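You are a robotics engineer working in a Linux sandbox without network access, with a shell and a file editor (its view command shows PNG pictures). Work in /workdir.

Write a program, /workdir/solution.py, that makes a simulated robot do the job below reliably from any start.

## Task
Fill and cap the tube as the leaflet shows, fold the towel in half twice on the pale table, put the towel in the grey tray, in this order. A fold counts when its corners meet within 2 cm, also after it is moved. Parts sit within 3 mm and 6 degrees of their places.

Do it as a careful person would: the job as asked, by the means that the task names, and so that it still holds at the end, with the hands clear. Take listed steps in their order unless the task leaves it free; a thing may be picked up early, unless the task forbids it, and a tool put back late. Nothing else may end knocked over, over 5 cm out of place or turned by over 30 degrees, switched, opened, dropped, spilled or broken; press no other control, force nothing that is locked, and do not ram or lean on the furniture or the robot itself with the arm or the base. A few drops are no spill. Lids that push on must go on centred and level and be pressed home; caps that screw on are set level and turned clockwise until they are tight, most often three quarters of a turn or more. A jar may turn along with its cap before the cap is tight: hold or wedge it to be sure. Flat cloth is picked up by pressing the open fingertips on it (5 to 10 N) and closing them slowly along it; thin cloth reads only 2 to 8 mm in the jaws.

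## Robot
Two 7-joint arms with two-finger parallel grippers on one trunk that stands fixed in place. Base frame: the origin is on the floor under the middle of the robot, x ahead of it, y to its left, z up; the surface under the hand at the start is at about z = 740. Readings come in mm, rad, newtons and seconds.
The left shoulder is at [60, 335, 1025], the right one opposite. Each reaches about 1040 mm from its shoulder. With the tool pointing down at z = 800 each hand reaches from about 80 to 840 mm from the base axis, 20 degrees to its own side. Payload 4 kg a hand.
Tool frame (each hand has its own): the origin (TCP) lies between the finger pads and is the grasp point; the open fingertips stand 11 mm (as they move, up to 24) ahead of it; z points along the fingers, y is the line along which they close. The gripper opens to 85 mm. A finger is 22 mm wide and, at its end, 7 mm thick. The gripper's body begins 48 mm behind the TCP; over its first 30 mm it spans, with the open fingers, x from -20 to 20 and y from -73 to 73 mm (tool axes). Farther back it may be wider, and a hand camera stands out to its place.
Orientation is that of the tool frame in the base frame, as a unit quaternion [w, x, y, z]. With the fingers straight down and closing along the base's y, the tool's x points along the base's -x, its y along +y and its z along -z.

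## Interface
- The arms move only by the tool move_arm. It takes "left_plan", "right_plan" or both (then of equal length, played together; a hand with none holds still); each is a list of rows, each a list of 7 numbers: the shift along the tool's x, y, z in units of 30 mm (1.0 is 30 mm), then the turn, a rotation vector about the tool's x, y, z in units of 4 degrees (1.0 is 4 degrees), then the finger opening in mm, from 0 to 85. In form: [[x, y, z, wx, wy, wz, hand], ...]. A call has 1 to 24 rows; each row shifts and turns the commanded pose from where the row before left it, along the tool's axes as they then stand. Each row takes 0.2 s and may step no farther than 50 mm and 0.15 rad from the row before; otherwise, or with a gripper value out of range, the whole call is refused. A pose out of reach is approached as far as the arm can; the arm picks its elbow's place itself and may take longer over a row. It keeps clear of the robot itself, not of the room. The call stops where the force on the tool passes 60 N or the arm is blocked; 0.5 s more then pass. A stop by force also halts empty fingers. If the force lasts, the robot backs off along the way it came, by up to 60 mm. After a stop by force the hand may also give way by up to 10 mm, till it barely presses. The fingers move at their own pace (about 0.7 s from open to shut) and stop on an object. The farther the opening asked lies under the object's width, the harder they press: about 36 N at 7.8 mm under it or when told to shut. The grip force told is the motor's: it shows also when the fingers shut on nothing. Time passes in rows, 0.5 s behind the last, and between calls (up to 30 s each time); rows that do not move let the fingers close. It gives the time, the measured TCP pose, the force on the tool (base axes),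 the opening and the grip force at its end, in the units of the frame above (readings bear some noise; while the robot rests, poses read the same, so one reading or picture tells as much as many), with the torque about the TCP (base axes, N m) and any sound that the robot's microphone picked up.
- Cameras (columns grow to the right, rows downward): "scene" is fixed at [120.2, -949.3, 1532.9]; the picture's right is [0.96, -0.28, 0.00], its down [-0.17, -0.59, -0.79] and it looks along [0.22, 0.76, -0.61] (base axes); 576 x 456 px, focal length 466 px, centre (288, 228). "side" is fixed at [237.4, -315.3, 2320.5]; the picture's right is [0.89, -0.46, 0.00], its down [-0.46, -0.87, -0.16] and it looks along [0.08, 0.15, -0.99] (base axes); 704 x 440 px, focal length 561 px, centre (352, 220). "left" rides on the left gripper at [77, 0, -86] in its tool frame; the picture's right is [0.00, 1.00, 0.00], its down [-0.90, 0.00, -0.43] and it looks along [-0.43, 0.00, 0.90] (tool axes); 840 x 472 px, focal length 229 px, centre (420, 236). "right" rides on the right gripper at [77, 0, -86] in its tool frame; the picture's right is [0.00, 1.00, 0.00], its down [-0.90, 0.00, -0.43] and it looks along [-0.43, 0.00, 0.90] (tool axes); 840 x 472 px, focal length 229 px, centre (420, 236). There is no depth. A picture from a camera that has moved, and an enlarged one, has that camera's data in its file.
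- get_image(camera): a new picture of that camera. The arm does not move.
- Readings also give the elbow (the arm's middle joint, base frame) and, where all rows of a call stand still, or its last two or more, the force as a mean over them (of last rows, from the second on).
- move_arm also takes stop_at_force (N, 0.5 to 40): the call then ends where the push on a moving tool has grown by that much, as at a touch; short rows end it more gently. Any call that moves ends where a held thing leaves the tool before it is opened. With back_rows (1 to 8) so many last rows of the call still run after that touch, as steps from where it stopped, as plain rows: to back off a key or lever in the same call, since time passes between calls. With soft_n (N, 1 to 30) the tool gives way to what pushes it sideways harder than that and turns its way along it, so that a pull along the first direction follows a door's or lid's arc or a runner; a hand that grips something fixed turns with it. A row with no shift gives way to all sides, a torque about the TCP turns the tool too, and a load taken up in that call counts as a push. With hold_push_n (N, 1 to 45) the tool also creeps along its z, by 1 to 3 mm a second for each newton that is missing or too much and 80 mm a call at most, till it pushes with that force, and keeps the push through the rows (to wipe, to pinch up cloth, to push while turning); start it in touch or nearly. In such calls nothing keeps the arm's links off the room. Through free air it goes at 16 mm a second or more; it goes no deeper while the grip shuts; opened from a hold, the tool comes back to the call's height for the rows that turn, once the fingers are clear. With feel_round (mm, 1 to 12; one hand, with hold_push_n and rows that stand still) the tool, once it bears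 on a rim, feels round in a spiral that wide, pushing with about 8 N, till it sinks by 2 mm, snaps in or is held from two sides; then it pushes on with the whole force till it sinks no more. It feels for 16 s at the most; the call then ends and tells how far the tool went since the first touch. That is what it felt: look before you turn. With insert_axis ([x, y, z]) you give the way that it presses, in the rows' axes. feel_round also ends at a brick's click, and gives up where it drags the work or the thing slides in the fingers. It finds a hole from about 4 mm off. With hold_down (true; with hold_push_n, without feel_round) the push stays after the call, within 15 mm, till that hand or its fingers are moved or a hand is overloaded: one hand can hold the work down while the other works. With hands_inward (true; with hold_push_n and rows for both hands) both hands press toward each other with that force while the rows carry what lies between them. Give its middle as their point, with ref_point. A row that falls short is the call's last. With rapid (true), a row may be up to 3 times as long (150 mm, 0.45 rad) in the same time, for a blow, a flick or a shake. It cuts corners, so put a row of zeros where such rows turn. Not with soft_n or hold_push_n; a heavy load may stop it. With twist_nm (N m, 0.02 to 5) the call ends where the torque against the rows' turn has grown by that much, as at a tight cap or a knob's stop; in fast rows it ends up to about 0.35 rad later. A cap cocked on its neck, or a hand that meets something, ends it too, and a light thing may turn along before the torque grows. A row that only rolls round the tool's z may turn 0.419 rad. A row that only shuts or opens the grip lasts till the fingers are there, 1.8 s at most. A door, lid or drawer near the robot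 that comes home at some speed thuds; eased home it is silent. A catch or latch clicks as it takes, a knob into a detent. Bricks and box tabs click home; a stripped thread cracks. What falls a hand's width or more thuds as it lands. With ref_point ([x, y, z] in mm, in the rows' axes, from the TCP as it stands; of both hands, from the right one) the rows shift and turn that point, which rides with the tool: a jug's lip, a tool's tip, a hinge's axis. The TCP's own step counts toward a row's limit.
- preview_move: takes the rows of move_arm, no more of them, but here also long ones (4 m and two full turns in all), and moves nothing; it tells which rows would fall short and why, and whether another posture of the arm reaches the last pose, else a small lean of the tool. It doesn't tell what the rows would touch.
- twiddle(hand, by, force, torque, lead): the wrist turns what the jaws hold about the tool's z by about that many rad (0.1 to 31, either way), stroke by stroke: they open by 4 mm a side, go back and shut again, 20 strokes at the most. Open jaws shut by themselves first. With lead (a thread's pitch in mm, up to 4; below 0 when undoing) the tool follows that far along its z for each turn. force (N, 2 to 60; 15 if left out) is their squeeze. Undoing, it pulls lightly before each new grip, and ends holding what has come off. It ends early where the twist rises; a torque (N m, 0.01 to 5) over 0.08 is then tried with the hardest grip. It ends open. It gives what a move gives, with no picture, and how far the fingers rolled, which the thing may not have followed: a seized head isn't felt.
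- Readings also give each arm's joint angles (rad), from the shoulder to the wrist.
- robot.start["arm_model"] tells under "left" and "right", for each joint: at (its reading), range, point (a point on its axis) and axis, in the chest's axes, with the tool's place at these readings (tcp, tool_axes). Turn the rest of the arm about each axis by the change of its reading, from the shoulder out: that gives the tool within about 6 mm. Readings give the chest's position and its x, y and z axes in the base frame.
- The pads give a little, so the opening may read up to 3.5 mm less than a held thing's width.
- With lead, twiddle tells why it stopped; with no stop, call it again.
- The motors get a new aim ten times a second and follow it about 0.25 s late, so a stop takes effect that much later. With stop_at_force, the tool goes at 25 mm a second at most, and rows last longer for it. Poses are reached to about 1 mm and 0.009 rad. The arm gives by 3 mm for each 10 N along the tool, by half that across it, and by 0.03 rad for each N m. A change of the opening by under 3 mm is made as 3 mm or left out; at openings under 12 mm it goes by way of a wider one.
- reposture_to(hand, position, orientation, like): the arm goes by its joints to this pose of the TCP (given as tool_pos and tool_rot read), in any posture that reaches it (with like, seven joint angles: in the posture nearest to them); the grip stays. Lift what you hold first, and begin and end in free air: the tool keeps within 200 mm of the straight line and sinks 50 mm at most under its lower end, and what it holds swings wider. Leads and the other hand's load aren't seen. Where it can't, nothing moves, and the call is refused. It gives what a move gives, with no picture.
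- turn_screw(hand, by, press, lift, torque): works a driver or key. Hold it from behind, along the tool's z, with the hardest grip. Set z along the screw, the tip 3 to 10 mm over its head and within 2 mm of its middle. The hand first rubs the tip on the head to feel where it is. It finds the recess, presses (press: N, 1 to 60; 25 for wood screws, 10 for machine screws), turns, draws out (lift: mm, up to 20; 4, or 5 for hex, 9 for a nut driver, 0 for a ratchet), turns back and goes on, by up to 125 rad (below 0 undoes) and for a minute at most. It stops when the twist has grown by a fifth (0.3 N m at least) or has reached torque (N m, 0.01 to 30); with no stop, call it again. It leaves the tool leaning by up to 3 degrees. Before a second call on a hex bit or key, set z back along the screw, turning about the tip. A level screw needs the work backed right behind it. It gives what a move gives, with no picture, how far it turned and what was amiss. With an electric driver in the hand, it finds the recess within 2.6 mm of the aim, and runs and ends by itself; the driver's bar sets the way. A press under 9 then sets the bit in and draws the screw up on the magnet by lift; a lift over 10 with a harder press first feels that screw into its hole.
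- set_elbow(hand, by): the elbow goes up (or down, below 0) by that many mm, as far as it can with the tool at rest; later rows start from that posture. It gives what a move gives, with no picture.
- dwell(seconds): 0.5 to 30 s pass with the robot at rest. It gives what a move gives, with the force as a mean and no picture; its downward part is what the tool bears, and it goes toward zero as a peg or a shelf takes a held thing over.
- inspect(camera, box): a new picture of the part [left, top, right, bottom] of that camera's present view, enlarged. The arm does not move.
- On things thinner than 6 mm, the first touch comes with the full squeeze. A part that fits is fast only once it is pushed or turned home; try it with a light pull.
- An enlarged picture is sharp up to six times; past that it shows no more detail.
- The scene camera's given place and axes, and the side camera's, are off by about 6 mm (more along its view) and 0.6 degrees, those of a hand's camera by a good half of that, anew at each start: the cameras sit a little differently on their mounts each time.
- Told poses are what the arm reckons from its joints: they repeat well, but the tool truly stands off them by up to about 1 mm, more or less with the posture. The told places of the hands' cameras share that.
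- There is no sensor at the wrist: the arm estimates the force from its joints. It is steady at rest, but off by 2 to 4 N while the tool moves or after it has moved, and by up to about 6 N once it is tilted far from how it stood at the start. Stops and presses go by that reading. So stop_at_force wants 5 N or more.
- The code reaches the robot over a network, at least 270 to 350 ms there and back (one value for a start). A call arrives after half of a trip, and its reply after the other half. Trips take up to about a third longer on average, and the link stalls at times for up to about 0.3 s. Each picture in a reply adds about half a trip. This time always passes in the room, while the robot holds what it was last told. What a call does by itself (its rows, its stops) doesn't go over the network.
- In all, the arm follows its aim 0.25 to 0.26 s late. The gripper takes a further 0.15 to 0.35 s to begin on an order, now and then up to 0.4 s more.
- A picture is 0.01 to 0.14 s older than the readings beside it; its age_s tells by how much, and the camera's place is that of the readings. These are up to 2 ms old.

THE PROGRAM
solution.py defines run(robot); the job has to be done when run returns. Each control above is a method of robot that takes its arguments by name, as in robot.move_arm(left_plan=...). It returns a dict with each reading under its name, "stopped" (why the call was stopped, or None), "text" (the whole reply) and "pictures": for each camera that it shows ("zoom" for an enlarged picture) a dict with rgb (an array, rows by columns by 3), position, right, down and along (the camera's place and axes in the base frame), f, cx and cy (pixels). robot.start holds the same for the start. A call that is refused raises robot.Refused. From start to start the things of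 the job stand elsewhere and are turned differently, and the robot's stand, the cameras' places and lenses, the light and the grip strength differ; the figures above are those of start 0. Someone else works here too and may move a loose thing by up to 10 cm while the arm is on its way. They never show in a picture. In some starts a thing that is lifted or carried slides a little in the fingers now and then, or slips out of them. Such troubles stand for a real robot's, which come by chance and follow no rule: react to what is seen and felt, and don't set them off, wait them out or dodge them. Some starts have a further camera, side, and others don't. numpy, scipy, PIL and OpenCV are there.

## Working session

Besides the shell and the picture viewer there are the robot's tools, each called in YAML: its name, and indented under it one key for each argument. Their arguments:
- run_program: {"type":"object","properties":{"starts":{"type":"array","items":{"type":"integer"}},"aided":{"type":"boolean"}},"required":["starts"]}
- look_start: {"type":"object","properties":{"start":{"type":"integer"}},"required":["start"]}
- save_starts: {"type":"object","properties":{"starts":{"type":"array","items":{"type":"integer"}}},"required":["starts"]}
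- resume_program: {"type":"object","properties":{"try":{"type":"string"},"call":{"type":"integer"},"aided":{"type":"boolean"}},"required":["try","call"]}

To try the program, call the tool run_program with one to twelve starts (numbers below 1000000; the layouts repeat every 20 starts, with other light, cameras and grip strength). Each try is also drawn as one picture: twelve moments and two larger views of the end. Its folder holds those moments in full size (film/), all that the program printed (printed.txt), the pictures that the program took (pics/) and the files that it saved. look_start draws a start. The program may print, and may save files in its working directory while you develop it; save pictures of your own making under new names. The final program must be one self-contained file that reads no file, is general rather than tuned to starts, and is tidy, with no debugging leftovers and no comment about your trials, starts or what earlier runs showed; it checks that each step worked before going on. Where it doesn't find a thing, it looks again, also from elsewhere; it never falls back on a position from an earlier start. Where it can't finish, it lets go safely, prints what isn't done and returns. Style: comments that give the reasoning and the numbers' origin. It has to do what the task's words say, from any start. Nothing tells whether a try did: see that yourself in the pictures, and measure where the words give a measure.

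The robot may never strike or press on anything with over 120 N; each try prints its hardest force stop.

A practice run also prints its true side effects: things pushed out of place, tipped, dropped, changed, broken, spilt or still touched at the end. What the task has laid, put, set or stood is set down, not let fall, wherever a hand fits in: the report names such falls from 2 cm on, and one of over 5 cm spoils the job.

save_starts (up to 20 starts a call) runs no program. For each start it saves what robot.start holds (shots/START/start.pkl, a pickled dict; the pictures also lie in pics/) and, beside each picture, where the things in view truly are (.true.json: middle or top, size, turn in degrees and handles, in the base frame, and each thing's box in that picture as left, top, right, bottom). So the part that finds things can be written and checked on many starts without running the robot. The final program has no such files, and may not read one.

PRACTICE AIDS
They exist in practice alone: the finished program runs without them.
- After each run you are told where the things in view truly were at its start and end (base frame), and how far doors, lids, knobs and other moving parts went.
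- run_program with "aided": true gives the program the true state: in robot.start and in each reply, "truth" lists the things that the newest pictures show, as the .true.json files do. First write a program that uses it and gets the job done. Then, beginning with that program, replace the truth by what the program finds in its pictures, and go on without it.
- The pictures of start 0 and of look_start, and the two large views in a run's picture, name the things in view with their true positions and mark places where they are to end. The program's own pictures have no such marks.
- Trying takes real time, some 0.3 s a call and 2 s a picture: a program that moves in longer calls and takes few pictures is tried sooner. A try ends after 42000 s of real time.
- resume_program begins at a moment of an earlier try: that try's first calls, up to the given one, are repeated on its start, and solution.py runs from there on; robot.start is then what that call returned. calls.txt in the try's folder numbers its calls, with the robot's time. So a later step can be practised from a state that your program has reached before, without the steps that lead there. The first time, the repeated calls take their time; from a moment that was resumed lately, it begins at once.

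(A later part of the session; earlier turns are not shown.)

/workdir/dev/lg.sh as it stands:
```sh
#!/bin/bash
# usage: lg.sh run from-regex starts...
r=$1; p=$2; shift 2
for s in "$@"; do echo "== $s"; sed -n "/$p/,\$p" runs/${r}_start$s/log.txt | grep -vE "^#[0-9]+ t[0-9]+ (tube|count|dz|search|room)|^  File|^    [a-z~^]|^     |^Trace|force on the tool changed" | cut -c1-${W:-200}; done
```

```bash
cd /workdir && cat src/a_geom.py src/b_view.py
```

```text
"""Fills and caps the shuttle tube, folds the towel twice and lays it in the tray.

Lengths are in mm and angles in degrees, in the base frame unless said otherwise.
"""
from contextlib import suppress
from functools import cached_property

import cv2
import numpy as np
from scipy import ndimage
from scipy.optimize import least_squares
from scipy.spatial.transform import Rotation

HANDS = ("left", "right")
UP = np.array([0.0, 0.0, 1.0])
DOWN = np.diag([-1.0, 1.0, -1.0])  # tool axes with the fingers down, closing along y
TABLE = 740.0


class Failed(Exception):
    """A step that could not be done, even when tried again."""


class Dropped(Exception):
    """What a hand carried has left it."""


# ---------------------------------------------------------------- geometry

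def length(v):
    return float(np.linalg.norm(v))


def unit(v):
    return np.asarray(v, float) / max(length(v), 1e-9)


def heading(v):
    return float(np.degrees(np.arctan2(v[1], v[0])))


def toward(angle):
    return np.array([np.cos(np.radians(angle)), np.sin(np.radians(angle))])


def at(xy, z):
    return np.array([xy[0], xy[1], z], float)


def turn(vector):
    """The matrix of a rotation vector given in degrees."""
    return Rotation.from_rotvec(np.radians(vector)).as_matrix()


def angle_between(a, b):
    return float(np.degrees(np.arccos(np.clip(unit(a) @ unit(b), -1, 1))))


def swing(a, b):
    """The least rotation that takes direction a to direction b."""
    return turn(unit(np.cross(a, b)) * angle_between(a, b))


class Pose:
    """A tool pose. yaw turns the down-pointing hand about the vertical and is not wrapped,
    as the wrist has end stops. lean is level, and tells where the fingers point and how far."""

    def __init__(self, p, yaw, lean=(0, 0)):
        self.p, self.yaw, self.lean = np.array(p, float), float(yaw), np.array(lean, float)

    @classmethod
    def of(cls, p, axes, near_yaw):
        lean = unit(axes[:2, 2]) * angle_between(axes[:, 2], -UP)
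        yaw = heading(-(swing(axes[:, 2], -UP) @ axes)[:, 0])
        return cls(p, yaw + 360 * round((near_yaw - yaw) / 360), lean)

    @cached_property
    def axes(self):
        return turn([self.lean[1], -self.lean[0], 0]) @ turn([0, 0, self.yaw]) @ DOWN

    def but(self, p=None, z=None, by=(0, 0, 0), yaw=None, lean=None):
        q = self.p.copy()
        if p is not None:
            q[:len(p)] = p
        if z is not None:
            q[2] = z
        q[:len(by)] += by
        return Pose(q, self.yaw if yaw is None else yaw, self.lean if lean is None else lean)

    def mix(self, other, t):
        return Pose(self.p + t * (other.p - self.p), self.yaw + t * (other.yaw - self.yaw),
                    self.lean + t * (other.lean - self.lean))

    def to_base(self, points):
        return self.p + np.asarray(points) @ self.axes.T

    def to_tool(self, points):
        return (np.asarray(points) - self.p) @ self.axes


def finger_reach(opening):
    """How far the fingertips stand ahead of the TCP. They swing on 57 mm links, from the
    stated 11 mm when open to 24 mm when shut."""
    return 24 - 57 * (0.9956 - np.sqrt(1 - (opening / 114 - 0.094) ** 2))


# ---------------------------------------------------------------- pictures

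class View:
    """A picture with its camera. mount corrects the camera's told place (three shifts and
    three turns in its own axes)."""

    def __init__(self, picture, mount=np.zeros(6)):
        self.picture = picture
        self.rgb = np.asarray(picture["rgb"])
        self.f, self.centre = picture["f"], np.array([picture["cx"], picture["cy"]], float)
        self.remount(mount)

    def remount(self, mount):
        told = np.array([self.picture[k] for k in ("right", "down", "along")], float).T
        self.eye = np.array(self.picture["position"], float) + told @ mount[:3]
        self.axes = told @ turn(mount[3:])

    # Ratios of colours hardly change with shade or exposure. The added 8 grey levels keep
    # the grain of dark pixels out of them.
    @cached_property
    def logs(self):
        return np.log(cv2.GaussianBlur(self.rgb.astype(np.float32), (0, 0), 0.8) + 8)

    @cached_property
    def blue(self):
        """High on the cap, and higher on corks and clear plastic than on any wood."""
        return self.logs[..., 2] - self.logs[..., 0]

    @cached_property
    def yellow(self):
        """High on the shuttles' skirts alone."""
        red, green, blue = np.moveaxis(self.logs, -1, 0)
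        return green - blue - abs(green - red)

    @cached_property
    def is_yellow(self):
        return self.yellow > np.median(self.yellow) + 0.25

    @cached_property
    def clear(self):
        """Blue, but for the skirts and their mirror images in the tube's wall."""
        skirts = cv2.dilate(np.uint8(self.yellow > np.median(self.yellow) + 0.15), np.ones((5, 5)))
        return np.where(skirts, np.float32(np.nan), self.blue)

    @cached_property
    def green(self):
        """High on the band under each cork."""
        return self.logs[..., 1] - np.maximum(self.logs[..., 0], self.logs[..., 2])

    @cached_property
    def teal(self):
        """About 1 on the towel, and under 0.2 on wood, tray, wall and cap."""
        red, green, blue = np.moveaxis(self.logs, -1, 0)
        return np.minimum(green, blue) - red - 3 * np.maximum(0, blue - green - 0.1)

    def pixels(self, points):
        local = (np.asarray(points, float) - self.eye) @ self.axes
        return self.centre + self.f * local[..., :2] / np.maximum(local[..., 2:], 1e-3)

    def on_level(self, pixels, z):
        """Where the rays through these pixels meet the height z."""
        flat = (np.asarray(pixels, float) - self.centre) / self.f
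        rays = flat @ self.axes[:, :2].T + self.axes[:, 2]
        return self.eye + rays * (z - self.eye[2]) / rays[..., 2:]

    @staticmethod
    def read(image, pixels, outside=np.nan):
        grid = np.clip(pixels - 0.5, -9, 9999).astype(np.float32)
        return cv2.remap(image, grid[..., 0], grid[..., 1], cv2.INTER_LINEAR,
                         borderValue=(outside,) * 3)

    def plan(self, image, z, low, high, outside=np.nan):
        """The image as a map of the level z, 1 mm a cell; [i, j] lies at low + (i, j)."""
        x, y = np.meshgrid(np.arange(low[0], high[0]), np.arange(low[1], high[1]), indexing="ij")
        return self.read(image, self.pixels(np.stack([x, y, np.full(x.shape, z)], -1)), outside)


class Ring:
    """A circle that shows in one channel of a picture as a step down from its inside to its
    outside. Only the part within `arc` degrees of the direction `side` is used."""

    def __init__(self, view, channel, centre, axis, radius, side=UP, arc=180):
        self.view, self.channel = view, channel
        axis = unit(axis)
        side = side if arc < 180 else np.array([1, 0.3, 0])
        first = unit(side - (side @ axis) * axis)
        angles = np.radians(np.linspace(-arc, arc, 72))[:, None]
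        self.outward = np.cos(angles) * first + np.sin(angles) * np.cross(axis, first)
        self.points = centre + radius * self.outward

    def find_edges(self, reach):
        """Finds the steepest step up to `reach` mm off each point of the ring."""
        middle = self.view.pixels(self.points)
        along = np.gradient(middle, axis=0)
        normal = along[:, ::-1] * [1, -1] / (np.linalg.norm(along, axis=1, keepdims=True) + 1e-9)
        normal *= np.sign(((self.view.pixels(self.points + self.outward) - middle) * normal).sum())
        scale = self.view.f / ((self.points - self.view.eye) @ self.view.axes[:, 2])  # px per mm
        gap = max(0.8, 1 / scale.mean())
        offsets = np.linspace(-reach, reach, 41)
        inside, outside = (
            self.view.read(getattr(self.view, self.channel), middle[:, None]
                           + (offsets + shift)[None, :, None] * (scale[:, None] * normal)[:, None])
            for shift in (-gap, gap))
        steps = ndimage.uniform_filter1d(np.nan_to_num(inside - outside), 3, axis=0)
        best = steps.argmax(axis=1)
        strength = np.where((best > 0) & (best < 40), steps.max(axis=1), 0)
        self.usable = strength > max(0.2 * np.median(strength), 0.01)
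        self.found = middle + (offsets[best] * scale)[:, None] * normal
        self.normal = normal / scale[:, None]

    def misfit(self, ring):
        """How far (mm) the edges found for this ring lie from another one."""
        return ((ring.view.pixels(ring.points) - self.found) * self.normal).sum(axis=1)[self.usable]


def ring_votes(plan, radius, faint):
    """At each cell of a map, the share of a ring around it on which the map falls outward.
    Slopes above `faint` (per mm) all count alike, so a whole weak ring beats a crisp arc."""
    gx, gy = np.nan_to_num(np.gradient(cv2.GaussianBlur(plan, (0, 0), 1.5)))
    size = np.maximum(np.hypot(gx, gy), faint)
    x, y = np.mgrid[-50:51, -50:51]
    r = np.maximum(np.hypot(x, y), 1)
    band = abs(r - radius) < 1.5
    return -sum(cv2.filter2D(g / size, -1, (band * d / r / band.sum()).astype(np.float32))
                for g, d in ((gx, x), (gy, y)))


def line_votes(plan, radius, faint):
    """The same for a thin bright ring: the share of it that stands above the map 3 mm to
    either side. The edge of a solid thing earns nothing."""
    def shifted(image, by):
        return cv2.warpAffine(image, np.float32([[1, 0, -by[1]], [0, 1, -by[0]]]), image.shape[::-1])

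    plan = cv2.GaussianBlur(np.nan_to_num(plan, nan=9), (0, 0), 0.8)
    total = 0
    for angle in np.arange(0, 180, 7.5):
        out, along = toward(angle), toward(angle + 90)
        line = (plan + shifted(plan, 2 * along) + shifted(plan, -2 * along)) / 3
        crest = np.clip((line - np.maximum(shifted(line, 3 * out), shifted(line, -3 * out)) - 0.002) / faint, 0, 1)
        crest = np.maximum(shifted(crest, out), shifted(crest, -out))  # a millimetre of leeway
        total = total + shifted(crest, radius * out) + shifted(crest, -radius * out)
    return total / 48


def fit_rings(rings_of, guess, spread, reaches=(6, 3, 2)):
    """Fits the figures of a model, rings_of(figures), to the edges in its pictures. Each figure
    is held to its guess by its spread. Returns them and the share of the rings that was seen."""
    guess = np.array(guess, float)
    figures = guess.copy()
    for reach in reaches:
        seen = rings_of(figures)
        for ring in seen:
            ring.find_edges(reach)

        def misfit(trial):
            off = np.concatenate([a.misfit(b) for a, b in zip(seen, rings_of(trial))])
            # The logarithm lets stray edges go; neighbouring points err alike, hence the third.
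            soft = np.sign(off) * np.sqrt(np.log1p((off / (0.25 * reach)) ** 2))
            return np.concatenate([soft / 3, (trial - guess) / spread])

        figures = least_squares(misfit, figures, x_scale=spread, max_nfev=15).x
    shares = [np.sum(abs(a.misfit(b)) < 0.8) / len(a.points) for a, b in zip(seen, rings_of(figures))]
    return figures, np.array(shares)
```

```bash
cd /workdir && cat src/e_tube.py
```

```text
# ---------------------------------------------------------------- filling and capping the tube

CAMERA = np.array([77.0, 0, -86])  # in the tool's axes
NEST = 26.5  # how much higher each shuttle sits than the one under it
FLOOR = 3.5  # the thickness of the tube's floor


class TubeJob:
    """The left hand's part of the work."""

    def __init__(self, arms):
        self.arms, self.board, self.tube = arms, None, None
        self.shuttles, self.cap = [], None  # as last seen standing or lying about
        self.count = 0  # of the shuttles in the tube
        self.height_known = False

    # -- looking

    def hover(self, spot, z, yaw, lean=(0, 0)):
        """Takes the camera over a spot, with the TCP at height z, and looks."""
        pose = Pose(at(spot, z), yaw, lean)
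        pose = pose.but(by=-(pose.axes @ CAMERA)[:2])
        while strain("left", pose) > 0.5 and pose.p[0] < 450:
            pose = pose.but(by=(10, 0))
        here = self.arms.pose("left")
        self.arms.go("left", [here.but(z=max(here.p[2], min(z, 985))), pose])
        self.arms.raise_elbow("left")
        return self.arms.look("left")

    def lookouts(self):
        """Places over and around the board to look from, each with the wrist's yaw."""
        return [(self.board.centre + np.array(offset) @ self.board.axes, yaw) for offset, yaw in
                (((-10, 0), 10), ((60, -70), 100), ((100, -20), 190), ((150, 90), 200), ((0, 110), 240), ((30, -160), 120))]

    def survey(self):
        """Looks with the wrist turned three ways, which also shows how the camera sits."""
        self.board = find_board(self.arms.look("left")) or find_board(self.hover((400, 230), 1120, 10))
        if self.board is None:
            raise Failed("the board with the tube was not found")
        views = [self.hover(spot, 1020, yaw) for spot, yaw in self.lookouts()[:3]]
        shuttles = [(view, shuttle.fitted([view], 0.1)) for view in views for shuttle in find_shuttles(view)]
        self.arms.mount["left"] = camera_mount([(view, np.array([s.foot, s.top])) for view, s in shuttles if s.seen > 0.6])
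        note('mount', self.arms.mount["left"])
        self.board = next(filter(None, map(find_board, views[::-1])), self.board)
        self.tube = find_tube(views)[0]
        self.locate_tube(190)
        views[2].remount(self.arms.mount["left"])
        self.shuttles, self.cap = self.standing(views[2]), find_cap(views[2])

    def standing(self, view):
        found = [s.fitted([view]) for s in find_shuttles(view) if length((s.foot - self.tube.foot)[:2]) > 55]
        return [s for s in found if s.shares[0] > 0.3 and s.tilt < 30]

    def loose_shuttles(self, view):
        """From afar a standing shuttle may pass for a fallen one, so those are asked for last."""
        return self.standing(view) or find_fallen(view, [self.tube], self.board)

    def measure_shuttle(self, view, expected):
        """The shuttle at or near the expected one, from close by; None if there is none."""
        def off(shuttle):
            return length((shuttle.foot + shuttle.top - expected.foot - expected.top)[:2]) / 2

        standing = self.standing(view)
        for guess in sorted((s for s in standing if off(s) < 130), key=off):
            if off(guess) > 40 and expected.tilt > 45:
                break
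            shuttle = guess.fitted([self.arms.enlarge("left", view, [guess.foot, guess.top], 45)], 1.5)
            note('shuttle', shuttle)
            if shuttle.seen > 0.5:
                return shuttle
            standing.remove(guess)
        fallen = [s for s in find_fallen(view, standing + [self.tube], self.board) if off(s) < 130]
        note('fallen', *fallen)
        return min(fallen, key=off, default=None)

    def look_for(self, find):
        """Goes from one lookout to the next till find(view) gives something."""
        lookouts = self.lookouts()
        for spot, yaw in lookouts[2:] + lookouts[1::-1]:
            found = find(self.hover(spot, 1020, yaw))
            if found:
                return found
        return None

    def measure_tube(self, view, guess):
        """Measures the tube near a guess and counts what is in it. False unless the rim shows."""
        close = self.arms.enlarge("left", view, [guess.top, guess.foot], 55)
        tube = guess.fitted([close]) if guess.tilt > 5 else guess
        if tube.tilt < 5:
            # Upright, it stands on the board as long as its middle is over it.
            ground = BOARD if self.board.distance(tube.top) < 0 else TABLE
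            tube = Tube(at(tube.top, ground)).fitted([close], 1.5 if self.height_known else 8, 0.01)
            if not self.height_known and tube.shares[0] > 0.6:
                # The rim's size tells the camera's height, which turning the wrist hardly shows.
                self.arms.mount["left"][:3] += (ground - tube.foot[2]) * UP @ close.axes
                self.height_known = True
                note('dz', ground - tube.foot[2])
            tube.foot[2] = ground
        note('tube', tube)
        if tube.shares[0] < 0.45:
            return False
        self.tube = tube
        # The top shuttle looks a tenth larger with each one under it.
        tops = [Shuttle(self.seat(n), tube.axis).fitted([close], 1.5, 3).shares for n in range(4)]
        scores = [1.7] + [2 * skirt + cork for skirt, cork in tops]
        self.count = int(np.argmax(scores))
        note('count', self.count, np.array(scores))
        return True

    def seat(self, under):
        """Where the foot of a shuttle sits in the tube, with so many under it."""
        return self.tube.foot + (FLOOR + NEST * under) * self.tube.axis

    def locate_tube(self, yaw, lean=(0, 0), z=1000):
        """Measures the tube from right above, where its rim shows best. If it is not where it
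        was, goes where the picture suggests, then round about."""
        last = self.tube.top[:2]
        for spot in [last] + [last + 80 * toward(a) for a in (180, 90, 270, 0)]:
            view = self.hover(spot, z, yaw, lean)
            if spot is last and self.measure_tube(view, self.tube):
                return
            guess, score = find_tube([view])
            note('search', guess, score)
            if score > 0.62:
                view = self.hover(guess.top, z, yaw, lean)
                guess, score = find_tube([view])
                if score > 0.62 and self.measure_tube(view, guess):
                    return
        raise Failed("the tube was not found")

    # -- taking

    def clearance(self, pose, taking):
        """Between the hand and the parts, each taken for a cylinder, but for the one at `taking`."""
        def from_part(part):
            points = pose.to_base(HAND_SHAPE) - part.foot
            along = points @ part.axis
            beside = np.linalg.norm(points - along[:, None] * part.axis, axis=1) - part.RADIUS
            return np.max([beside, along - part.HEIGHT - (0 if part is self.tube else 15), -along], axis=0).min()

        parts = [self.tube] + [p for p in self.shuttles + [self.cap] if p and length(p.top - taking) > 35]
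        return min(map(from_part, parts))

    def easiest(self, poses):
        """The best of these poses to take something by, and its cost."""
        def cost(pose):
            return (strain("left", pose) + strain("left", pose.but(by=(0, 0, 100))) + length(pose.lean) / 15
                    + max(0, 15 - self.clearance(pose, pose.p)) / 2 + abs(pose.yaw - 150) / 60)

        return min(poses, key=cost)

    def from_above(self, point, axis, yaws, leans):
        """The hand leans only about its closing line, so that the pads stay flat on the thing
        and do not twist it."""
        return self.easiest([Pose.of(point, swing(UP, axis) @ Pose(point, yaw).axes @ turn([0, lean, 0]), yaw)
                             for yaw in yaws for lean in leans])

    def over(self, grasp, opening, lowest=0):
        """Brings the open hand 75 mm above a grasp, by way of the height that clears the tube."""
        self.arms.opening["left"] = opening
        here = self.arms.pose("left")
        high = self.tube.top[2] + 50
        if length((here.p - grasp.p)[:2]) > 25 or abs(here.yaw - grasp.yaw) > 10:
            self.arms.go("left", [here.but(z=max(high, here.p[2])), grasp.but(z=high)])
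            self.arms.raise_elbow("left")
        self.arms.go("left", grasp.but(z=max(grasp.p[2] + 75, lowest)))
        return self.arms.look("left")

    def across_cork(self, shuttle, yaw, lean=0):
        """The grasp of a fallen shuttle, the fingers leaning toward its skirt. Their tips pass
        the middle of the cork by 7 mm, or as far as the ground lets them."""
        pose = Pose(shuttle.top - 2 * shuttle.axis, yaw, -lean * unit(shuttle.axis[:2]))
        past = min(8, (Shuttle.TOP_RADIUS - 1.5 - 11 * np.sin(np.radians(lean))) / np.cos(np.radians(lean)))
        return pose.but(by=(past - finger_reach(25)) * pose.axes[:, 2])

    def shuttle_grasp(self, shuttle, yaws):
        if shuttle.tilt < 45:
            # With the TCP about level with the cork's crown, the pads lie on its straight side.
            # The last shuttle is held higher, so that the hand can bring it down to its seat.
            point = shuttle.top + (14 if self.count == 3 else 10) * shuttle.axis
            return self.from_above(point, shuttle.axis, yaws, np.arange(-25, 26, 5))
        yaw = heading(shuttle.axis) % 180
        return self.easiest([self.across_cork(shuttle, y) for y in (yaw, yaw + 180) if 5 < y < 300 and min(abs(y - np.array(yaws))) < 45])

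    def approach(self, shuttle):
        """Looks at a shuttle from above its grasp till it is found where it was expected.
        Returns the shuttle and the grasp, or None twice."""
        for _ in range(4):
            grasp = self.shuttle_grasp(shuttle, np.arange(15, 271, 15))
            expected, shuttle = shuttle, self.measure_shuttle(self.over(grasp, 55, 890), shuttle)
            if shuttle is None:
                break
            if length(shuttle.top - expected.top) < 15 and angle_between(shuttle.axis, expected.axis) < 20:
                return shuttle, self.shuttle_grasp(shuttle, [grasp.yaw])
        return None, None

    def take_cork(self, shuttle, grasp):
        """Returns the shuttle in the tool's axes; raises Dropped if it isn't between the pads."""
        note('grasp', grasp.p, grasp.yaw, grasp.lean, self.clearance(grasp, shuttle.top), strain('left', grasp))
        self.arms.opening["left"] = 55 if shuttle.tilt < 45 else 45
        self.arms.go("left", grasp.but(by=(0, 0, 35)), 25)
        self.arms.move({"left": grasp}, 10, stop_at_force=10)
        if self.arms.pose("left").p[2] < grasp.p[2] + 4:
            self.arms.fingers(["left"], [17])
        if not 20.5 < self.arms.width("left") < 29:
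            raise Dropped()
        grasp = self.arms.pose("left")
        return HeldShuttle(grasp.to_tool(shuttle.foot), shuttle.axis @ grasp.axes)

    def set_down(self, pose, opening):
        """Lowers what is held to a pose, or till it touches, lets go and rises."""
        self.arms.go("left", pose.but(by=(0, 0, 15)), 25)
        self.arms.move({"left": pose}, 4, stop_at_force=6)
        self.arms.fingers(["left"], [opening])
        self.arms.go("left", self.arms.pose("left").but(by=(0, 0, 70)), 20)

    def righting(self, foot, way):
        """For a shuttle that lies with its skirt toward the heading `way`: the grasp, and the
        pose that stands it on foot. The hand has to swing by the 105 degrees that the shuttle
        lies from upright. Turning the wrist round in between keeps it on the robot's right of
        the shuttle both times, away from the wall."""
        lying = Shuttle(at(foot[:2] + 35 * toward(way), foot[2] + 30.6), at(-69.3 * toward(way), -18))
        grasp = self.across_cork(lying, way + 180, 40)
        stand = Pose(foot, way, 65 * toward(way))
        return lying, grasp, stand.but(by=-stand.axes @ grasp.to_tool(lying.foot))

    def stand_shuttle(self, shuttle, grasp):
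        """Lays a fallen shuttle where there is room for a leaning hand, and stands it up there."""
        if self.clearance(grasp, shuttle.top) < 5 and length((shuttle.top - self.tube.foot)[:2]) < 160:
            self.move_tube(self.free_spot(self.tube.foot, Tube.RADIUS, shuttle))
            return

        def room(place):
            lying, *poses = self.righting(*place)
            crowd = [length((p.foot - place[0])[:2]) - 110 for p in self.shuttles + [self.cap, self.tube] if p]
            return min(30, *crowd, *(self.clearance(pose, shuttle.top) - 20 * strain("left", pose) for pose in poses)) - abs(place[1] - 80) / 10

        spots = [at(self.board.centre + np.array([a, b]) @ self.board.axes, BOARD) for a in range(-90, 91, 20) for b in (-40, 0, 40)]
        foot, way = max(((spot, way) for spot in spots for way in (50, 65, 80, 95, 110)), key=room)
        lying = self.righting(foot, way)[0]
        note('righting', foot, way, room((foot, way)))
        held = self.take_cork(shuttle, grasp)
        down = self.across_cork(lying, way if held.foot[0] < 0 else way + 180)
        high = self.tube.top[2] + 70
        self.arms.go("left", [grasp.but(z=high), down.but(z=high)], 35)
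        self.set_down(down.but(by=(0, 0, 2)), 45)
        shuttle = self.measure_shuttle(self.over(self.across_cork(lying, way + 180), 55, 890), lying)
        if shuttle is None or angle_between(shuttle.axis, lying.axis) > 25 or length(shuttle.top - lying.top) > 25:
            return
        grasp = self.across_cork(shuttle, heading(shuttle.axis) % 360, 40)
        self.arms.go("left", grasp.but(z=890))
        held = self.take_cork(shuttle, grasp)
        stand = self.righting(foot, way)[2]
        self.arms.go("left", [grasp.but(z=890), grasp.but(z=high, lean=(0, 0)), stand.but(z=high + 40, lean=(0, 0)), stand.but(z=high)], 35)
        self.set_down(self.placing(held, foot + 2 * UP), 45)
        note('stood')
        self.arms.go("left", [stand.but(z=high), stand.but(z=high + 40, lean=(0, 0))])

    def in_hand(self, held, least=0):
        """Measures a held part anew, as things may slide in the fingers; a change under `least`
        is taken for an error. Returns the part and the enlarged picture."""
        pose, view = self.arms.pose("left"), self.arms.look("left")
        part = type(held)(pose.to_base(held.foot), pose.axes @ held.axis)
        close = self.arms.enlarge("left", view, [part.foot, part.top], 55)
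        tries = (type(held)(part.foot - slid * UP, part.axis).fitted([close]) for slid in (0, 8))
        part = max(tries, key=lambda p: p.shares.sum())
        note('inhand', part)
        if self.arms.width("left") < self.arms.opening["left"] + 3:
            raise Dropped()
        if part.shares[0] > 0.3 and length(pose.to_tool(part.foot) - held.foot) > least:
            held = type(held)(pose.to_tool(part.foot), part.axis @ pose.axes)
        return held, close

    def placing(self, held, foot, axis=UP):
        """The pose, nearest to the present one, that has the held part's foot and axis there."""
        here = self.arms.pose("left")
        axes = swing(here.axes @ held.axis, axis) @ here.axes
        return Pose.of(foot - axes @ held.foot, axes, here.yaw)

    def carry_to_tube(self, held, gap):
        """Carries a part to `gap` above the rim. Returns it as it is then held."""
        here = self.arms.pose("left")
        upright = self.placing(held, at(here.to_base(held.foot), self.tube.top[2] + 35))
        # The way bends away from the shoulder once the part is above the shuttles.
        out = upright.but(p=[max(upright.p[0], min(380, self.tube.top[0] - 130))])
        self.arms.go("left", [here.but(by=(0, 0, 20)), upright.but(z=max(upright.p[2] - 90, here.p[2] + 20)), out], 35)
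        for _ in range(3):
            self.locate_tube(upright.yaw, upright.lean, upright.p[2])
            held = self.in_hand(held)[0]
            self.arms.settle("left", self.placing(held, self.tube.top + 25 * self.tube.axis, self.tube.axis))
            self.arms.settle("left", self.placing(held, self.tube.top + gap * self.tube.axis, self.tube.axis))
            # Part and rim side by side in one picture share the camera's errors. The rim
            # behind the cap's edge pulls that 3 mm aside.
            held, close = self.in_hand(held, 5 if isinstance(held, Cap) else 0)
            tube = self.tube.fitted([close], 1, 0.01)
            note('rim', tube)
            if tube.shares[0] > 0.2:
                self.tube = tube if tube.shares[0] > 0.6 else self.tube
                return held
        raise Failed("the tube was not found under the hand")

    def insert_shuttle(self, held):
        """Lowers the shuttle on the tube's axis till it sits on the others, or as deep as the
        hand fits: its knuckles meet the rim when the TCP is 13 mm under it."""
        axis = self.tube.axis
        pose = self.placing(held, self.seat(self.count), axis)
        pose = pose.but(by=axis * max(0, (self.tube.top - pose.p) @ axis - 10))
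        self.arms.go("left", pose.but(by=axis * ((self.arms.pose("left").p - pose.p) @ axis)))
        self.arms.go("left", pose.but(by=12 * axis), 20)
        self.arms.settle("left", pose)
        note('release', pose.p, self.arms.pose("left").p)
        self.arms.fingers(["left"], [32])
        if self.arms.width("left") < 30.5 or length((pose.p - self.tube.top)[:2]) > 5:
            # Off the axis, the open fingers may wedge in the mouth and take the tube along.
            pose = pose.but(p=self.tube.top[:2], by=3 * UP)
            self.arms.go("left", pose, 4)
        self.arms.go("left", pose.but(by=60 * axis), 25)

    def fill(self):
        for _ in range(12):
            if not self.shuttles:
                self.locate_tube(np.clip(self.arms.yaw["left"], 100, 200))
                if self.count == 4:
                    return
                self.shuttles = self.look_for(self.loose_shuttles)
                if not self.shuttles:
                    break
            # The standing ones go first, which makes room for the fallen.
            shuttle = min(self.shuttles, key=lambda s: (s.tilt > 45, length(s.foot - self.tube.foot)))
            self.shuttles.remove(shuttle)
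            try:
                shuttle, grasp = self.approach(shuttle)
                if shuttle and shuttle.tilt < 45:
                    held = self.take_cork(shuttle, grasp)
                    self.insert_shuttle(self.carry_to_tube(held, 6))
                    self.count += 1
                    note('inserted', self.count)
                    continue
                if shuttle:
                    self.stand_shuttle(shuttle, grasp)
            except Dropped:
                note('LOST', self.arms.now['stopped'])
                self.withdraw()
            self.shuttles = []
        raise Failed("not all four shuttles are in the tube")

    def withdraw(self, opening=55):
        self.arms.fingers(["left"], [opening])
        here = self.arms.pose("left")
        self.arms.go("left", [here.but(z=max(here.p[2], 1000)), here.but(z=max(here.p[2], 1000), lean=(0, 0))])

    def free_spot(self, near, radius, shunned=None):
        """The nearest place where a round thing stands level and clear of the other parts."""
        spots = near[:2] + np.mgrid[-200:201:4, -200:201:4].reshape(2, -1).T
        edge = self.board.distance(spots)
        cost = np.linalg.norm(spots - near[:2], axis=1) + 200 * (edge > 0) + 3 * np.maximum(0, 420 - spots[:, 0])
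        cost[abs(edge) < radius + 6] = np.inf
        for other in self.shuttles + [self.cap, shunned]:
            if other:
                gap = 75 if other is shunned else 25
                cost += 9 * np.maximum(0, radius + other.RADIUS + gap - np.linalg.norm(spots - (other.foot + other.top)[:2] / 2, axis=1))
        return at(spots[cost.argmin()], BOARD if edge[cost.argmin()] < 0 else TABLE)

    def move_tube(self, spot):
        """Takes the tube by its rim and stands it on a spot."""
        self.arms.opening["left"] = 85
        self.locate_tube(150)
        tube = self.tube
        # The pads close along any lean, so they set the tube straight in the hand.
        yaw = (heading(tube.axis) - 90 - 100) % 180 + 100 if tube.tilt > 5 else 150
        grasp = Pose.of(tube.top - 12 * tube.axis, swing(UP, tube.axis) @ Pose(tube.top, yaw).axes, yaw)
        self.arms.settle("left", grasp.but(by=45 * tube.axis))
        if self.arms.move({"left": grasp}, 10, stop_at_force=6) and self.arms.fingers(["left"], [72]) and self.arms.width("left") > 73:
            note('tube gripped')
            grasp = self.arms.pose("left")
            held = Tube(grasp.to_tool(tube.foot), tube.axis @ grasp.axes)
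            lift = 20 if length(spot - tube.foot) < 80 else 95  # a long way leads over the shuttles
            self.arms.move({"left": [grasp.but(by=(0, 0, lift)), self.placing(held, spot + lift * UP)]}, 15)
            self.tube = Tube(spot)
            self.set_down(self.placing(held, spot - 3 * UP), 85)
        else:
            self.withdraw(85)
        self.locate_tube(yaw)

    def stand_tube(self):
        """A tube that leans off the board's edge could not take the cap's push."""
        for _ in range(3):
            if self.tube.tilt < 5:
                return
            self.move_tube(self.free_spot(self.tube.foot, Tube.RADIUS))
        raise Failed("the tube does not stand upright")

    def take_cap(self):
        """Takes the cap by its handle; returns it in the tool's axes, or None."""
        view = self.hover(self.cap.foot + [40, 0, 0], 980, 150)
        for _ in range(4):
            cap = self.cap = find_cap(view)
            if cap is None:
                return None
            close = self.arms.enlarge("left", view, [cap.foot], 55)
            edge = self.board.distance(cap.foot)
            # It can only lean where it overhangs the board's edge.
            cap = cap.fitted([close], 2) if -5 < edge < Cap.RADIUS else Cap(at(cap.foot, BOARD if edge < 0 else TABLE)).fitted([close], 1, 0.01)
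            bar = cap.bar_heading(close)
            note('cap', cap, bar, edge)
            # The fingertips come to 3 mm above the disc.
            grasp = self.from_above(cap.top + 28 * cap.axis, cap.axis, [y for y in (bar - 180, bar, bar + 180) if 10 < y < 290], [-10, 0, 10])
            if length(self.arms.pose("left").p - grasp.p) < 85:
                break
            view = self.over(grasp, 40)
        else:
            return None
        note('grasp', grasp.p, grasp.yaw, grasp.lean, self.clearance(grasp, grasp.p), strain('left', grasp))
        self.arms.go("left", grasp.but(by=(0, 0, 25)), 20)
        self.arms.move({"left": grasp}, 10, stop_at_force=10)
        self.arms.fingers(["left"], [0])
        grasp = self.arms.pose("left")
        return Cap(grasp.to_tool(cap.foot), cap.axis @ grasp.axes) if 6 < self.arms.width("left") < 14 else None

    def hook_cap(self, held):
        """Set down flat, the cap jams on the rim unless it is true to a millimetre. So one edge
        goes down outside the rim first, is drawn in against it, and the rest swings level."""
        rim = self.tube.top
        level = self.placing(held, rim)
        side = unit(level.axes[:, 1] * [1, 1, 0])
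        hook = rim + Tube.RADIUS * side

        def tilted(angle, out, up):
            tilt = turn(angle * np.cross(UP, side))
            return Pose.of(hook + tilt @ (level.p - hook) + out * side + up * UP, tilt @ level.axes, level.yaw)

        self.arms.settle("left", tilted(7, 4, 5))
        self.arms.go("left", [tilted(7, 4, -3), tilted(7, -1.5, -3.5), tilted(3.5, -1.5, -3.5), tilted(0, -1, -3.5), tilted(0, 0, -4)], 2)
        note('levelled')

    def press_cap(self, held, forces):
        """Pushes harder and harder till the cap clicks; more would only drag the tube about.
        Returns whether it clicked, and how far its edge then was under the rim."""
        for force in forces:
            self.arms.fingers(["left"], [0] * 4, hold_push_n=force)
            sunk = self.tube.top[2] - self.arms.pose("left").to_base(held.foot)[2]
            clicked = "snap" in self.arms.now["text"]
            note('push', force, clicked, sunk)
            if clicked or not -3 < sunk < 18:
                break
        self.arms.fingers(["left"], [0] * 4, hold_push_n=2)
        note('eased')
        return clicked, sunk

    def put_cap_on(self):
        for _ in range(5):
            self.cap = self.cap or self.look_for(find_cap)
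            if self.cap is None:
                break
            try:
                held = self.take_cap()
                if held and self.seat_cap(held):
                    return
            except Dropped:
                pass
            note('LOST', self.arms.now['stopped'])
            self.withdraw()
            self.cap = None
        raise Failed("the cap is not on the tube")

    def seat_cap(self, held):
        for _ in range(3):
            held = self.carry_to_tube(held, 25)
            self.hook_cap(held)
            clicked, sunk = self.press_cap(held, (10, 18, 26))
            if not clicked and -3 < sunk < 18:
                # If it is cocked in the mouth, it levels itself when the fingers let go.
                self.arms.fingers(["left"], [25])
                self.arms.fingers(["left"], [0])
                clicked, sunk = self.press_cap(held, (10, 18, 26, 35, 45))
            if clicked:
                self.arms.fingers(["left"], [30])
                note('open')
                self.arms.go("left", self.arms.pose("left").but(by=(0, 0, 60)), 20)
                return True
            self.arms.go("left", self.placing(held, at(self.arms.pose("left").to_base(held.foot), self.tube.top[2] + 30)), 10)
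        raise Failed("the cap did not click home")

    def run(self):
        self.survey()
        self.stand_tube()
        self.fill()
        self.stand_tube()
        self.put_cap_on()
        self.hover(self.tube.top, 1030, self.arms.yaw['left'])
        note('end')
```

```bash
cd /workdir
ls runs | tail -14; W=220 dev/lg.sh 038 . 63 | tail -70
```

```text
037_start82
037_start88
038_start63
038_start64
038_start66
038_start69
038_start71
038_start73
038_start74
038_start76
038_start79
038_start80
038_start82
038_start88
#30 t62 @pinched right | 365,-63,0 446,-25,1 437,15,27 523,-218,30 | r 519,-214,-3 w3.2/24
#37 t81 tailend [ 397.4 -140.2] 285.9
#37 t81 @tail -250.0 <395,-137 a89 r129/92 C> d288 a29 e0 <395,-137 a89 r129/92 C> d288 a59 e1 | 450,-334,0 397,-138,6 508,-472,54 406,-425,286
#43 t99 tailend [ 430.4 -160.2] 264.9
#43 t99 @tail -207.7 <442,-155 a99 r96/85 C> d272 a34 e1 <350,-187 a91 r69/93 C> d244 a5 e0 | 489,-332,0 351,-185,6 529,-403,53 407,-425,285
#46 t105 @corner left <351,-184 a90 r72/105 C> | 489,-332,0 351,-185,6 533,-488,8 407,-485,241
#49 t113 @pinched left | 489,-332,0 368,-191,24 534,-487,9 407,-485,241 | l 370,-196,1 w4.0/33
#51 t118 @lifted left right | 363,-82,102 406,-31,361 455,-349,130 404,-369,369 | l 406,-37,337 w4.0/33 r 404,-367,336 w2.8/22
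#52 t124 @taut 449.0 [-2.1, 3.5, 0.3] | 405,-160,138 406,-31,361 433,-411,147 405,-488,371
#62 t152 tailend [ 386.3 -122.2] 305.1
#62 t152 @tail -290.0 <383,-119 a85 r204/89 C> d309 a28 e0 <383,-119 a85 r204/89 C> d309 a57 e1 | 362,-271,0 385,-119,4 461,-491,45 404,-429,288
   #70 right hand out of reach, approached as far as the arm can: row 1
#73 t176 @heap False [ 386.3 -122.2] <310,-441 a106 r131/196 C> <456,-455 a24 r8/8> <446,-430 a56 r67/8> <480,-414 a140 r64/8> <507,-367 a119 r83/67> <384,-122 a87 r200/85 C> | 362,-271,0 385,-120,4 459,-457,4 512,-369,0
#75 t180 tip <384,-118 a86 r122/88 C> 70
#79 t196 @pinched right | 364,-269,0 387,-125,8 459,-458,4 512,-369,0 | r 392,-141,-3 w3.6/34
#85 t211 tailend [ 388.7 -211. ] 215.5
#85 t211 @tail -70.0 <458,-219 a107 r93/65 C> d214 a26 e1 <382,-210 a95 r512/93 C> d217 a18 e0 | 334,-398,56 399,-411,264 464,-219,0 442,-231,0
#88 t217 @corner left <383,-206 a90 r165/95 C> | 329,-409,39 399,-471,219 463,-220,0 442,-231,0
#91 t224 @pinched left | 331,-408,39 399,-471,219 444,-213,7 435,-230,0 | l 394,-225,0 w7.2/24
#101 t248 tailend [ 467.3 -211. ] 216.6
#101 t248 @tail -27.8 <560,-281 a96 r137/489 C> d212 a16 e1 <393,-220 a91 r188/88 C> d208 a0 e0 | 361,-448,44 390,-419,265 473,-209,5 461,-214,0
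#104 t254 @corner left <391,-214 a84 r162/94 C> | 328,-444,26 390,-480,220 474,-210,5 462,-215,0
#108 t267 @pinched left | 329,-447,26 390,-480,220 451,-210,4 458,-216,0 | l 407,-229,1 w4.8/33
#110 t273 @lifted left right | 339,-210,289 413,-352,348 410,-32,285 368,-32,168 | l 404,-37,337 w4.8/33 r 405,-367,338 w3.6/34
#111 t278 @taut 418.2 [-0.2, 7.0, -0.8] | 411,-456,112 414,-445,347 406,-57,299 422,-33,168
#113 t284 @hanging | 583,-458,41 613,-428,278 613,-43,227 630,-20,99 | l 600,-35,268 w4.8/34 r 605,-442,268 w3.6/33
#115 t288 @sheet 1 [580.  -36.6] None | 548,-429,20 418,-424,117 425,-43,63 473,-109,11
#117 t295 @hanging | 595,-462,40 613,-425,278 618,-43,222 643,-26,99 | l 600,-37,266 w4.8/34 r 605,-440,269 w3.6/34
#119 t298 @sheet 1 [580.  -36.6] None | 550,-428,22 416,-425,118 424,-43,65 476,-112,10
#129 t325 tailend [ 382.7 -174. ] 252.2
#129 t325 @tail -109.8 <464,-212 a92 r99/159 C> d221 a11 e1 <302,-184 a97 r327/96 C> d264 a21 e0 | 436,-388,38 414,-411,263 463,-212,0 401,-211,0
#132 t331 @corner left <465,-210 a94 r116/198 C> | 434,-425,9 414,-470,218 464,-210,0 401,-211,0
#135 t339 @pinched left | 434,-425,9 414,-470,218 453,-207,0 404,-216,1 | l 447,-219,1 w4.4/33
#137 t344 @lifted left right | 434,-269,128 390,-362,346 408,-22,337 410,-1,99 | l 407,-37,337 w4.0/34 r 405,-367,337 w3.2/33
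#138 t348 @taut 385.5 [-0.9, 3.4, -0.6] | 521,-356,135 391,-421,346 407,-26,337 420,-28,95
#140 t353 @hanging | 342,-304,55 267,-403,280 280,-20,268 294,-11,29 | l 279,-35,268 w4.0/33 r 286,-408,266 w3.2/34
#142 t356 @sheet -1 [304.  -36.6] <311,-18 a89 r192/151 C> | 423,-376,3 461,-402,116 477,-22,106 313,-17,0
#150 t372 @heap False [405.   63.4] <361,-407 a115 r75/410> <553,-423 a90 r82/214 C> <646,-422 a7 r121/72> <589,-31 a95 r246/337 C> <321,-37 a91 r383/272 C> | 430,-383,0 650,-414,0 594,-29,1 319,-36,0
   #152 left hand out of reach, approached as far as the arm can: row 10 (row 10: the arm would meet the other arm; short by 24.0 mm and 0.0 rad)
#152 t382 @SHORT None | 430,-383,0 650,-414,0 594,-29,1 319,-36,0 | l 337,-25,223 w44.8/0 r 574,-43,95 w44.8/0
#152 t382 @amiss a pose was out of reach | 430,-383,0 650,-414,0 594,-29,1 319,-36,0
#157 t393 @heap False [405.   63.4] <362,-408 a116 r8/408> <555,-422 a91 r82/181 C> <647,-422 a7 r122/70> <589,-31 a95 r256/340 C> <320,-38 a90 r395/271 C> | 430,-383,0 650,-414,0 594,-29,1 319,-36,0
   #159 left hand out of reach, approached as far as the arm can: row 10 (row 10: the arm would meet the other arm; short by 21.0 mm and 0.0 rad)
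#159 t402 @SHORT None | 430,-383,0 650,-414,0 594,-29,1 319,-36,0 | l 336,-24,224 w44.8/0 r 573,-43,91 w44.8/0
#159 t402 @amiss a pose was out of reach | 430,-383,0 650,-414,0 594,-29,1 319,-36,0
#164 t412 @heap False [405.   63.4] <362,-405 a116 r72/404> <554,-423 a90 r78/214 C> <646,-422 a8 r123/69> <589,-31 a94 r266/335 C> <321,-38 a91 r377/271 C> | 430,-383,0 650,-414,0 594,-29,1 319,-36,0
   #166 left hand out of reach, approached as far as the arm can: row 10 (row 10: the arm would meet the other arm; short by 24.0 mm and 0.0 rad)
#166 t421 @SHORT None | 430,-383,0 650,-414,0 594,-29,1 319,-36,0 | l 336,-24,226 w44.8/0 r 574,-42,92 w44.8/0
#166 t421 @amiss a pose was out of reach | 430,-383,0 650,-414,0 594,-29,1 319,-36,0
#171 t431 @heap False [405.   63.4] <362,-407 a113 r80/408> <553,-423 a92 r79/184 C> <645,-423 a8 r123/69> <589,-31 a95 r257/338 C> <320,-38 a89 r391/272 C> | 430,-383,0 650,-414,0 594,-29,1 319,-36,0
   #173 left hand out of reach, approached as far as the arm can: row 10 (row 10: the arm would meet the other arm; short by 18.0 mm and 0.0 rad)
#173 t439 @SHORT None | 430,-383,0 650,-414,0 594,-29,1 319,-36,0 | l 336,-27,220 w44.8/0 r 574,-42,93 w44.8/0
#173 t439 @amiss a pose was out of reach | 430,-383,0 650,-414,0 594,-29,1 319,-36,0
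#178 t449 @heap False [405.   63.4] <361,-405 a115 r78/409> <552,-423 a91 r80/211 C> <646,-422 a7 r122/69> <589,-31 a94 r264/334 C> <322,-37 a92 r374/272 C> | 430,-383,0 650,-414,0 594,-29,1 319,-36,0
   #180 left hand out of reach, approached as far as the arm can: row 10 (row 10: the arm would meet the other arm; short by 22.0 mm and 0.0 rad)
#180 t457 @SHORT None | 430,-383,0 650,-414,0 594,-29,1 319,-36,0 | l 337,-26,222 w44.8/0 r 573,-42,92 w44.8/0
#180 t457 @amiss a pose was out of reach | 430,-383,0 650,-414,0 594,-29,1 319,-36,0
#185 t467 @heap False [405.   63.4] <362,-407 a114 r69/407> <554,-424 a90 r81/217 C> <646,-422 a8 r122/70> <589,-31 a95 r266/338 C> <320,-38 a89 r394/273 C> | 430,-383,0 650,-414,0 594,-29,1 319,-36,0
   #187 left hand out of reach, approached as far as the arm can: row 10 (row 10: the arm would meet the other arm; short by 22.0 mm and 0.0 rad)
#187 t475 @SHORT None | 430,-383,0 650,-414,0 594,-29,1 319,-36,0 | l 334,-25,222 w44.8/0 r 572,-43,91 w44.4/0
#187 t475 @amiss a pose was out of reach | 430,-383,0 650,-414,0 594,-29,1 319,-36,0
#192 t484 @heap False [405.   63.4] <362,-406 a115 r68/406> <554,-423 a90 r77/220 C> <646,-422 a9 r122/68> <590,-31 a94 r267/332 C> <320,-38 a90 r388/272 C> | 430,-383,0 650,-414,0 594,-29,1 319,-36,0
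   #194 left hand out of reach, approached as far as the arm can: row 10 (row 10: the arm would meet the other arm; short by 17.0 mm and 0.0 rad)
#194 t492 @SHORT None | 430,-383,0 650,-414,0 594,-29,1 319,-36,0 | l 337,-28,217 w44.8/0 r 574,-43,92 w45.6/0
#194 t492 @amiss a pose was out of reach | 430,-383,0 650,-414,0 594,-29,1 319,-36,0
#199 t502 @heap False [405.   63.4] <362,-408 a114 r85/410> <553,-423 a90 r79/221 C> <646,-423 a6 r124/69> <589,-31 a95 r255/341 C> <320,-38 a90 r393/271 C> | 430,-383,0 650,-414,0 594,-29,1 319,-36,0
   #201 left hand out of reach, approached as far as the arm can: row 10 (row 10: the arm would meet the other arm; short by 17.0 mm and 0.0 rad)
#201 t510 @SHORT None | 430,-383,0 650,-414,0 594,-29,1 319,-36,0 | l 336,-27,218 w44.8/0 r 572,-43,92 w45.6/0
#201 t510 @amiss a pose was out of reach | 430,-383,0 650,-414,0 594,-29,1 319,-36,0
<run_path>.Failed: the towel could not be spread
```

```bash
cd /workdir && cat dev/layers.py; python dev/layers.py 038; cat src/c_parts.py | sed -n 1,60p
```

```text
"""usage: layers.py run...   per-layer corner offsets (relative to the bottom layer) after fold 2 and moves"""
import sys,re,glob,numpy as np
for run in sys.argv[1:]:
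  for d in sorted(glob.glob(f'/workdir/runs/{run}_start*')):
    order=None
    for l in open(d+'/log.txt'):
        m=re.search(r'@(FOLD1|FOLD2|MOVED \w+|TRAY|edge)\b.*?\| ((?:-?\d+,-?\d+,-?\d+ ?){4})',l)
        if not m: continue
        C=np.array([[int(v) for v in c.split(',')] for c in m.group(2).split()],float)
        if m.group(1)=='FOLD1':
            left=np.argsort(-C[:,1])[:2]; right=np.argsort(-C[:,1])[2:]
            L1,L2=left[np.argsort(C[left,2])]; L4,L3=right[np.argsort(C[right,2])]; order=[L1,L2,L3,L4]
            print(d[-11:],'FOLD1 left',(C[L2]-C[L1])[:2],'right',(C[L3]-C[L4])[:2],'width low %.0f top %.0f'%(np.linalg.norm((C[L1]-C[L4])[:2]),np.linalg.norm((C[L2]-C[L3])[:2])))
        elif order and m.group(1)!='edge':
            R=(C[order]-C[order[0]])
            print('    %-12s'%m.group(1),'x',R[1:,0].astype(int),'y',R[1:,1].astype(int),'z',C[order,2].astype(int),'MAX %.0f'%max(np.linalg.norm((p-q)[:2]) for p in C for q in C))
038_start64 FOLD1 left [5. 7.] right [-5. 20.] width low 278 top 265
    FOLD2        x [ 4  3 11] y [10 15 15] z [ 0  5 12 25] MAX 19
    TRAY         x [-1  5  7] y [15 18 14] z [ 4  5 14 24] MAX 19
038_start66 FOLD1 left [3. 7.] right [ 5. 10.] width low 273 top 270
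    FOLD2        x [2 9 5] y [ 4 24  6] z [ 0  5  9 26] MAX 26
    TRAY         x [-2  9  5] y [ 2 23  4] z [ 4 10 14 26] MAX 25
038_start69 FOLD1 left [ 7. 10.] right [-2. 15.] width low 276 top 271
    FOLD2        x [6 0 2] y [ 9 19  6] z [ 0  3  9 26] MAX 19
    TRAY         x [8 6 8] y [13 19  8] z [ 4  5 12 26] MAX 20
038_start69 FOLD1 left [4. 4.] right [ 0. 14.] width low 277 top 267
038_start73 FOLD1 left [ 8. -7.] right [ 4. 12.] width low 276 top 257
038_start74 FOLD1 left [5. 6.] right [ 1. 15.] width low 278 top 269
    FOLD2        x [4 3 2] y [ 7  5 -2] z [ 0  6 12 23] MAX 9
    TRAY         x [4 8 8] y [ 5  6 -3] z [ 4 10 16 24] MAX 10
038_start76 FOLD1 left [7. 9.] right [ 1. 14.] width low 275 top 270
    FOLD2        x [ 6 -4  0] y [10 18 12] z [ 0  5 11 26] MAX 18
    TRAY         x [ 6 -4 -1] y [15 16  8] z [ 4  6 15 25] MAX 16
038_start79 FOLD1 left [6. 8.] right [ 3. 14.] width low 276 top 270
    FOLD2        x [5 5 2] y [ 8 25 14] z [ 0  5  3 21] MAX 25
    TRAY         x [ 6 13  8] y [ 5 21 10] z [ 4  9  8 21] MAX 25
038_start80 FOLD1 left [8. 5.] right [16. 14.] width low 274 top 265
    FOLD2        x [ 5 17  4] y [ 6 20 16] z [ 1  7 10 22] MAX 26
    TRAY         x [ 4 18  4] y [ 8 22 16] z [ 6 11 14 23] MAX 28
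038_start80 FOLD1 left [2. 1.] right [19. 12.] width low 275 top 264
    FOLD2        x [ 4 22  4] y [ 0 27 13] z [ 4  9  4 18] MAX 35
    TRAY         x [ 4 20  2] y [ 3 30 11] z [ 8 12  8 22] MAX 36
038_start82 FOLD1 left [8. 8.] right [-2. 21.] width low 276 top 263
    FOLD2        x [ 9 -2  1] y [ 9 14  8] z [ 0  5 10 27] MAX 14
    TRAY         x [ 5 -4 -2] y [ 6 10  4] z [ 4 10 15 24] MAX 11
038_start88 FOLD1 left [1. 1.] right [ 0. 11.] width low 277 top 267
    FOLD2        x [ 1  0 -1] y [ 3 17  0] z [ 0  5  7 21] MAX 17
    TRAY         x [4 6 7] y [ 3 17  0] z [ 4  9 10 21] MAX 18

# ---------------------------------------------------------------- tube, shuttles and cap

BOARD = TABLE + 8  # the top of the board that the parts stand on
PARTS_LOW, PARTS_HIGH = np.array([150, -120]), np.array([800, 640])  # where parts are looked for


class Part:
    """A round thing, given by the middle of its foot and its axis. Parts that stand half off
    the board lean by up to 15 degrees. Sizes were measured in enlarged pictures."""

    def __init__(self, foot, axis=UP):
        self.foot, self.axis, self.seen = np.array(foot, float), unit(axis), 0.0

    @property
    def top(self):
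        return self.foot + self.HEIGHT * self.axis

    @property
    def tilt(self):
        return angle_between(self.axis, UP)

    def outline(self, view, margin=0):
        """The pixels that the part covers in a picture."""
        rings = [Ring(view, None, centre, self.axis, radius + margin).points
                 for centre, radius in ((self.foot, self.RADIUS), (self.top, self.TOP_RADIUS))]
        hull = cv2.convexHull(np.int32(np.clip(view.pixels(np.vstack(rings)), -3000, 3000)))
        return cv2.fillConvexPoly(np.zeros(view.rgb.shape[:2], np.uint8), hull, 1) > 0

    def fitted(self, views, height_spread=4.0, tilt_spread=8.0):
        """This part, shifted and tilted till its rings lie on the edges in the views."""
        def part(figures):
            return type(self)(self.foot + figures[:3], turn([*figures[3:], 0]) @ self.axis)

        from_above = [angle_between(view.eye - self.top, self.axis) < 8 for view in views]
        figures, shares = fit_rings(
            lambda f: [ring for view, whole in zip(views, from_above)
                       for ring in part(f).rings(view, 180 if whole else 100)],
            np.zeros(5), [10, 10, height_spread, tilt_spread, tilt_spread])
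        result = part(figures)
        result.shares = shares.reshape(len(views), -1).mean(axis=0)
        result.seen = result.shares.min()
        return result


class Shuttle(Part):
    HEIGHT, RADIUS, TOP_RADIUS = 71.8, 31.7, 12.6  # the top is the middle of the cork's dome

    def rings(self, view, arc):
        return [Ring(view, "yellow", self.foot, self.axis, self.RADIUS, view.eye - self.foot, arc),
                Ring(view, "blue", self.top, view.eye - self.top, self.TOP_RADIUS, self.axis, arc)]


class HeldShuttle(Shuttle):
    """Between the pads the cork is hidden and dark; the lower edge of its band still shows."""

    def rings(self, view, arc):
        side = view.eye - self.foot
        return [Ring(view, "yellow", self.foot, self.axis, self.RADIUS, side, arc),
                Ring(view, "green", self.foot + 58.8 * self.axis, self.axis, 13.3, side, 55)]
```

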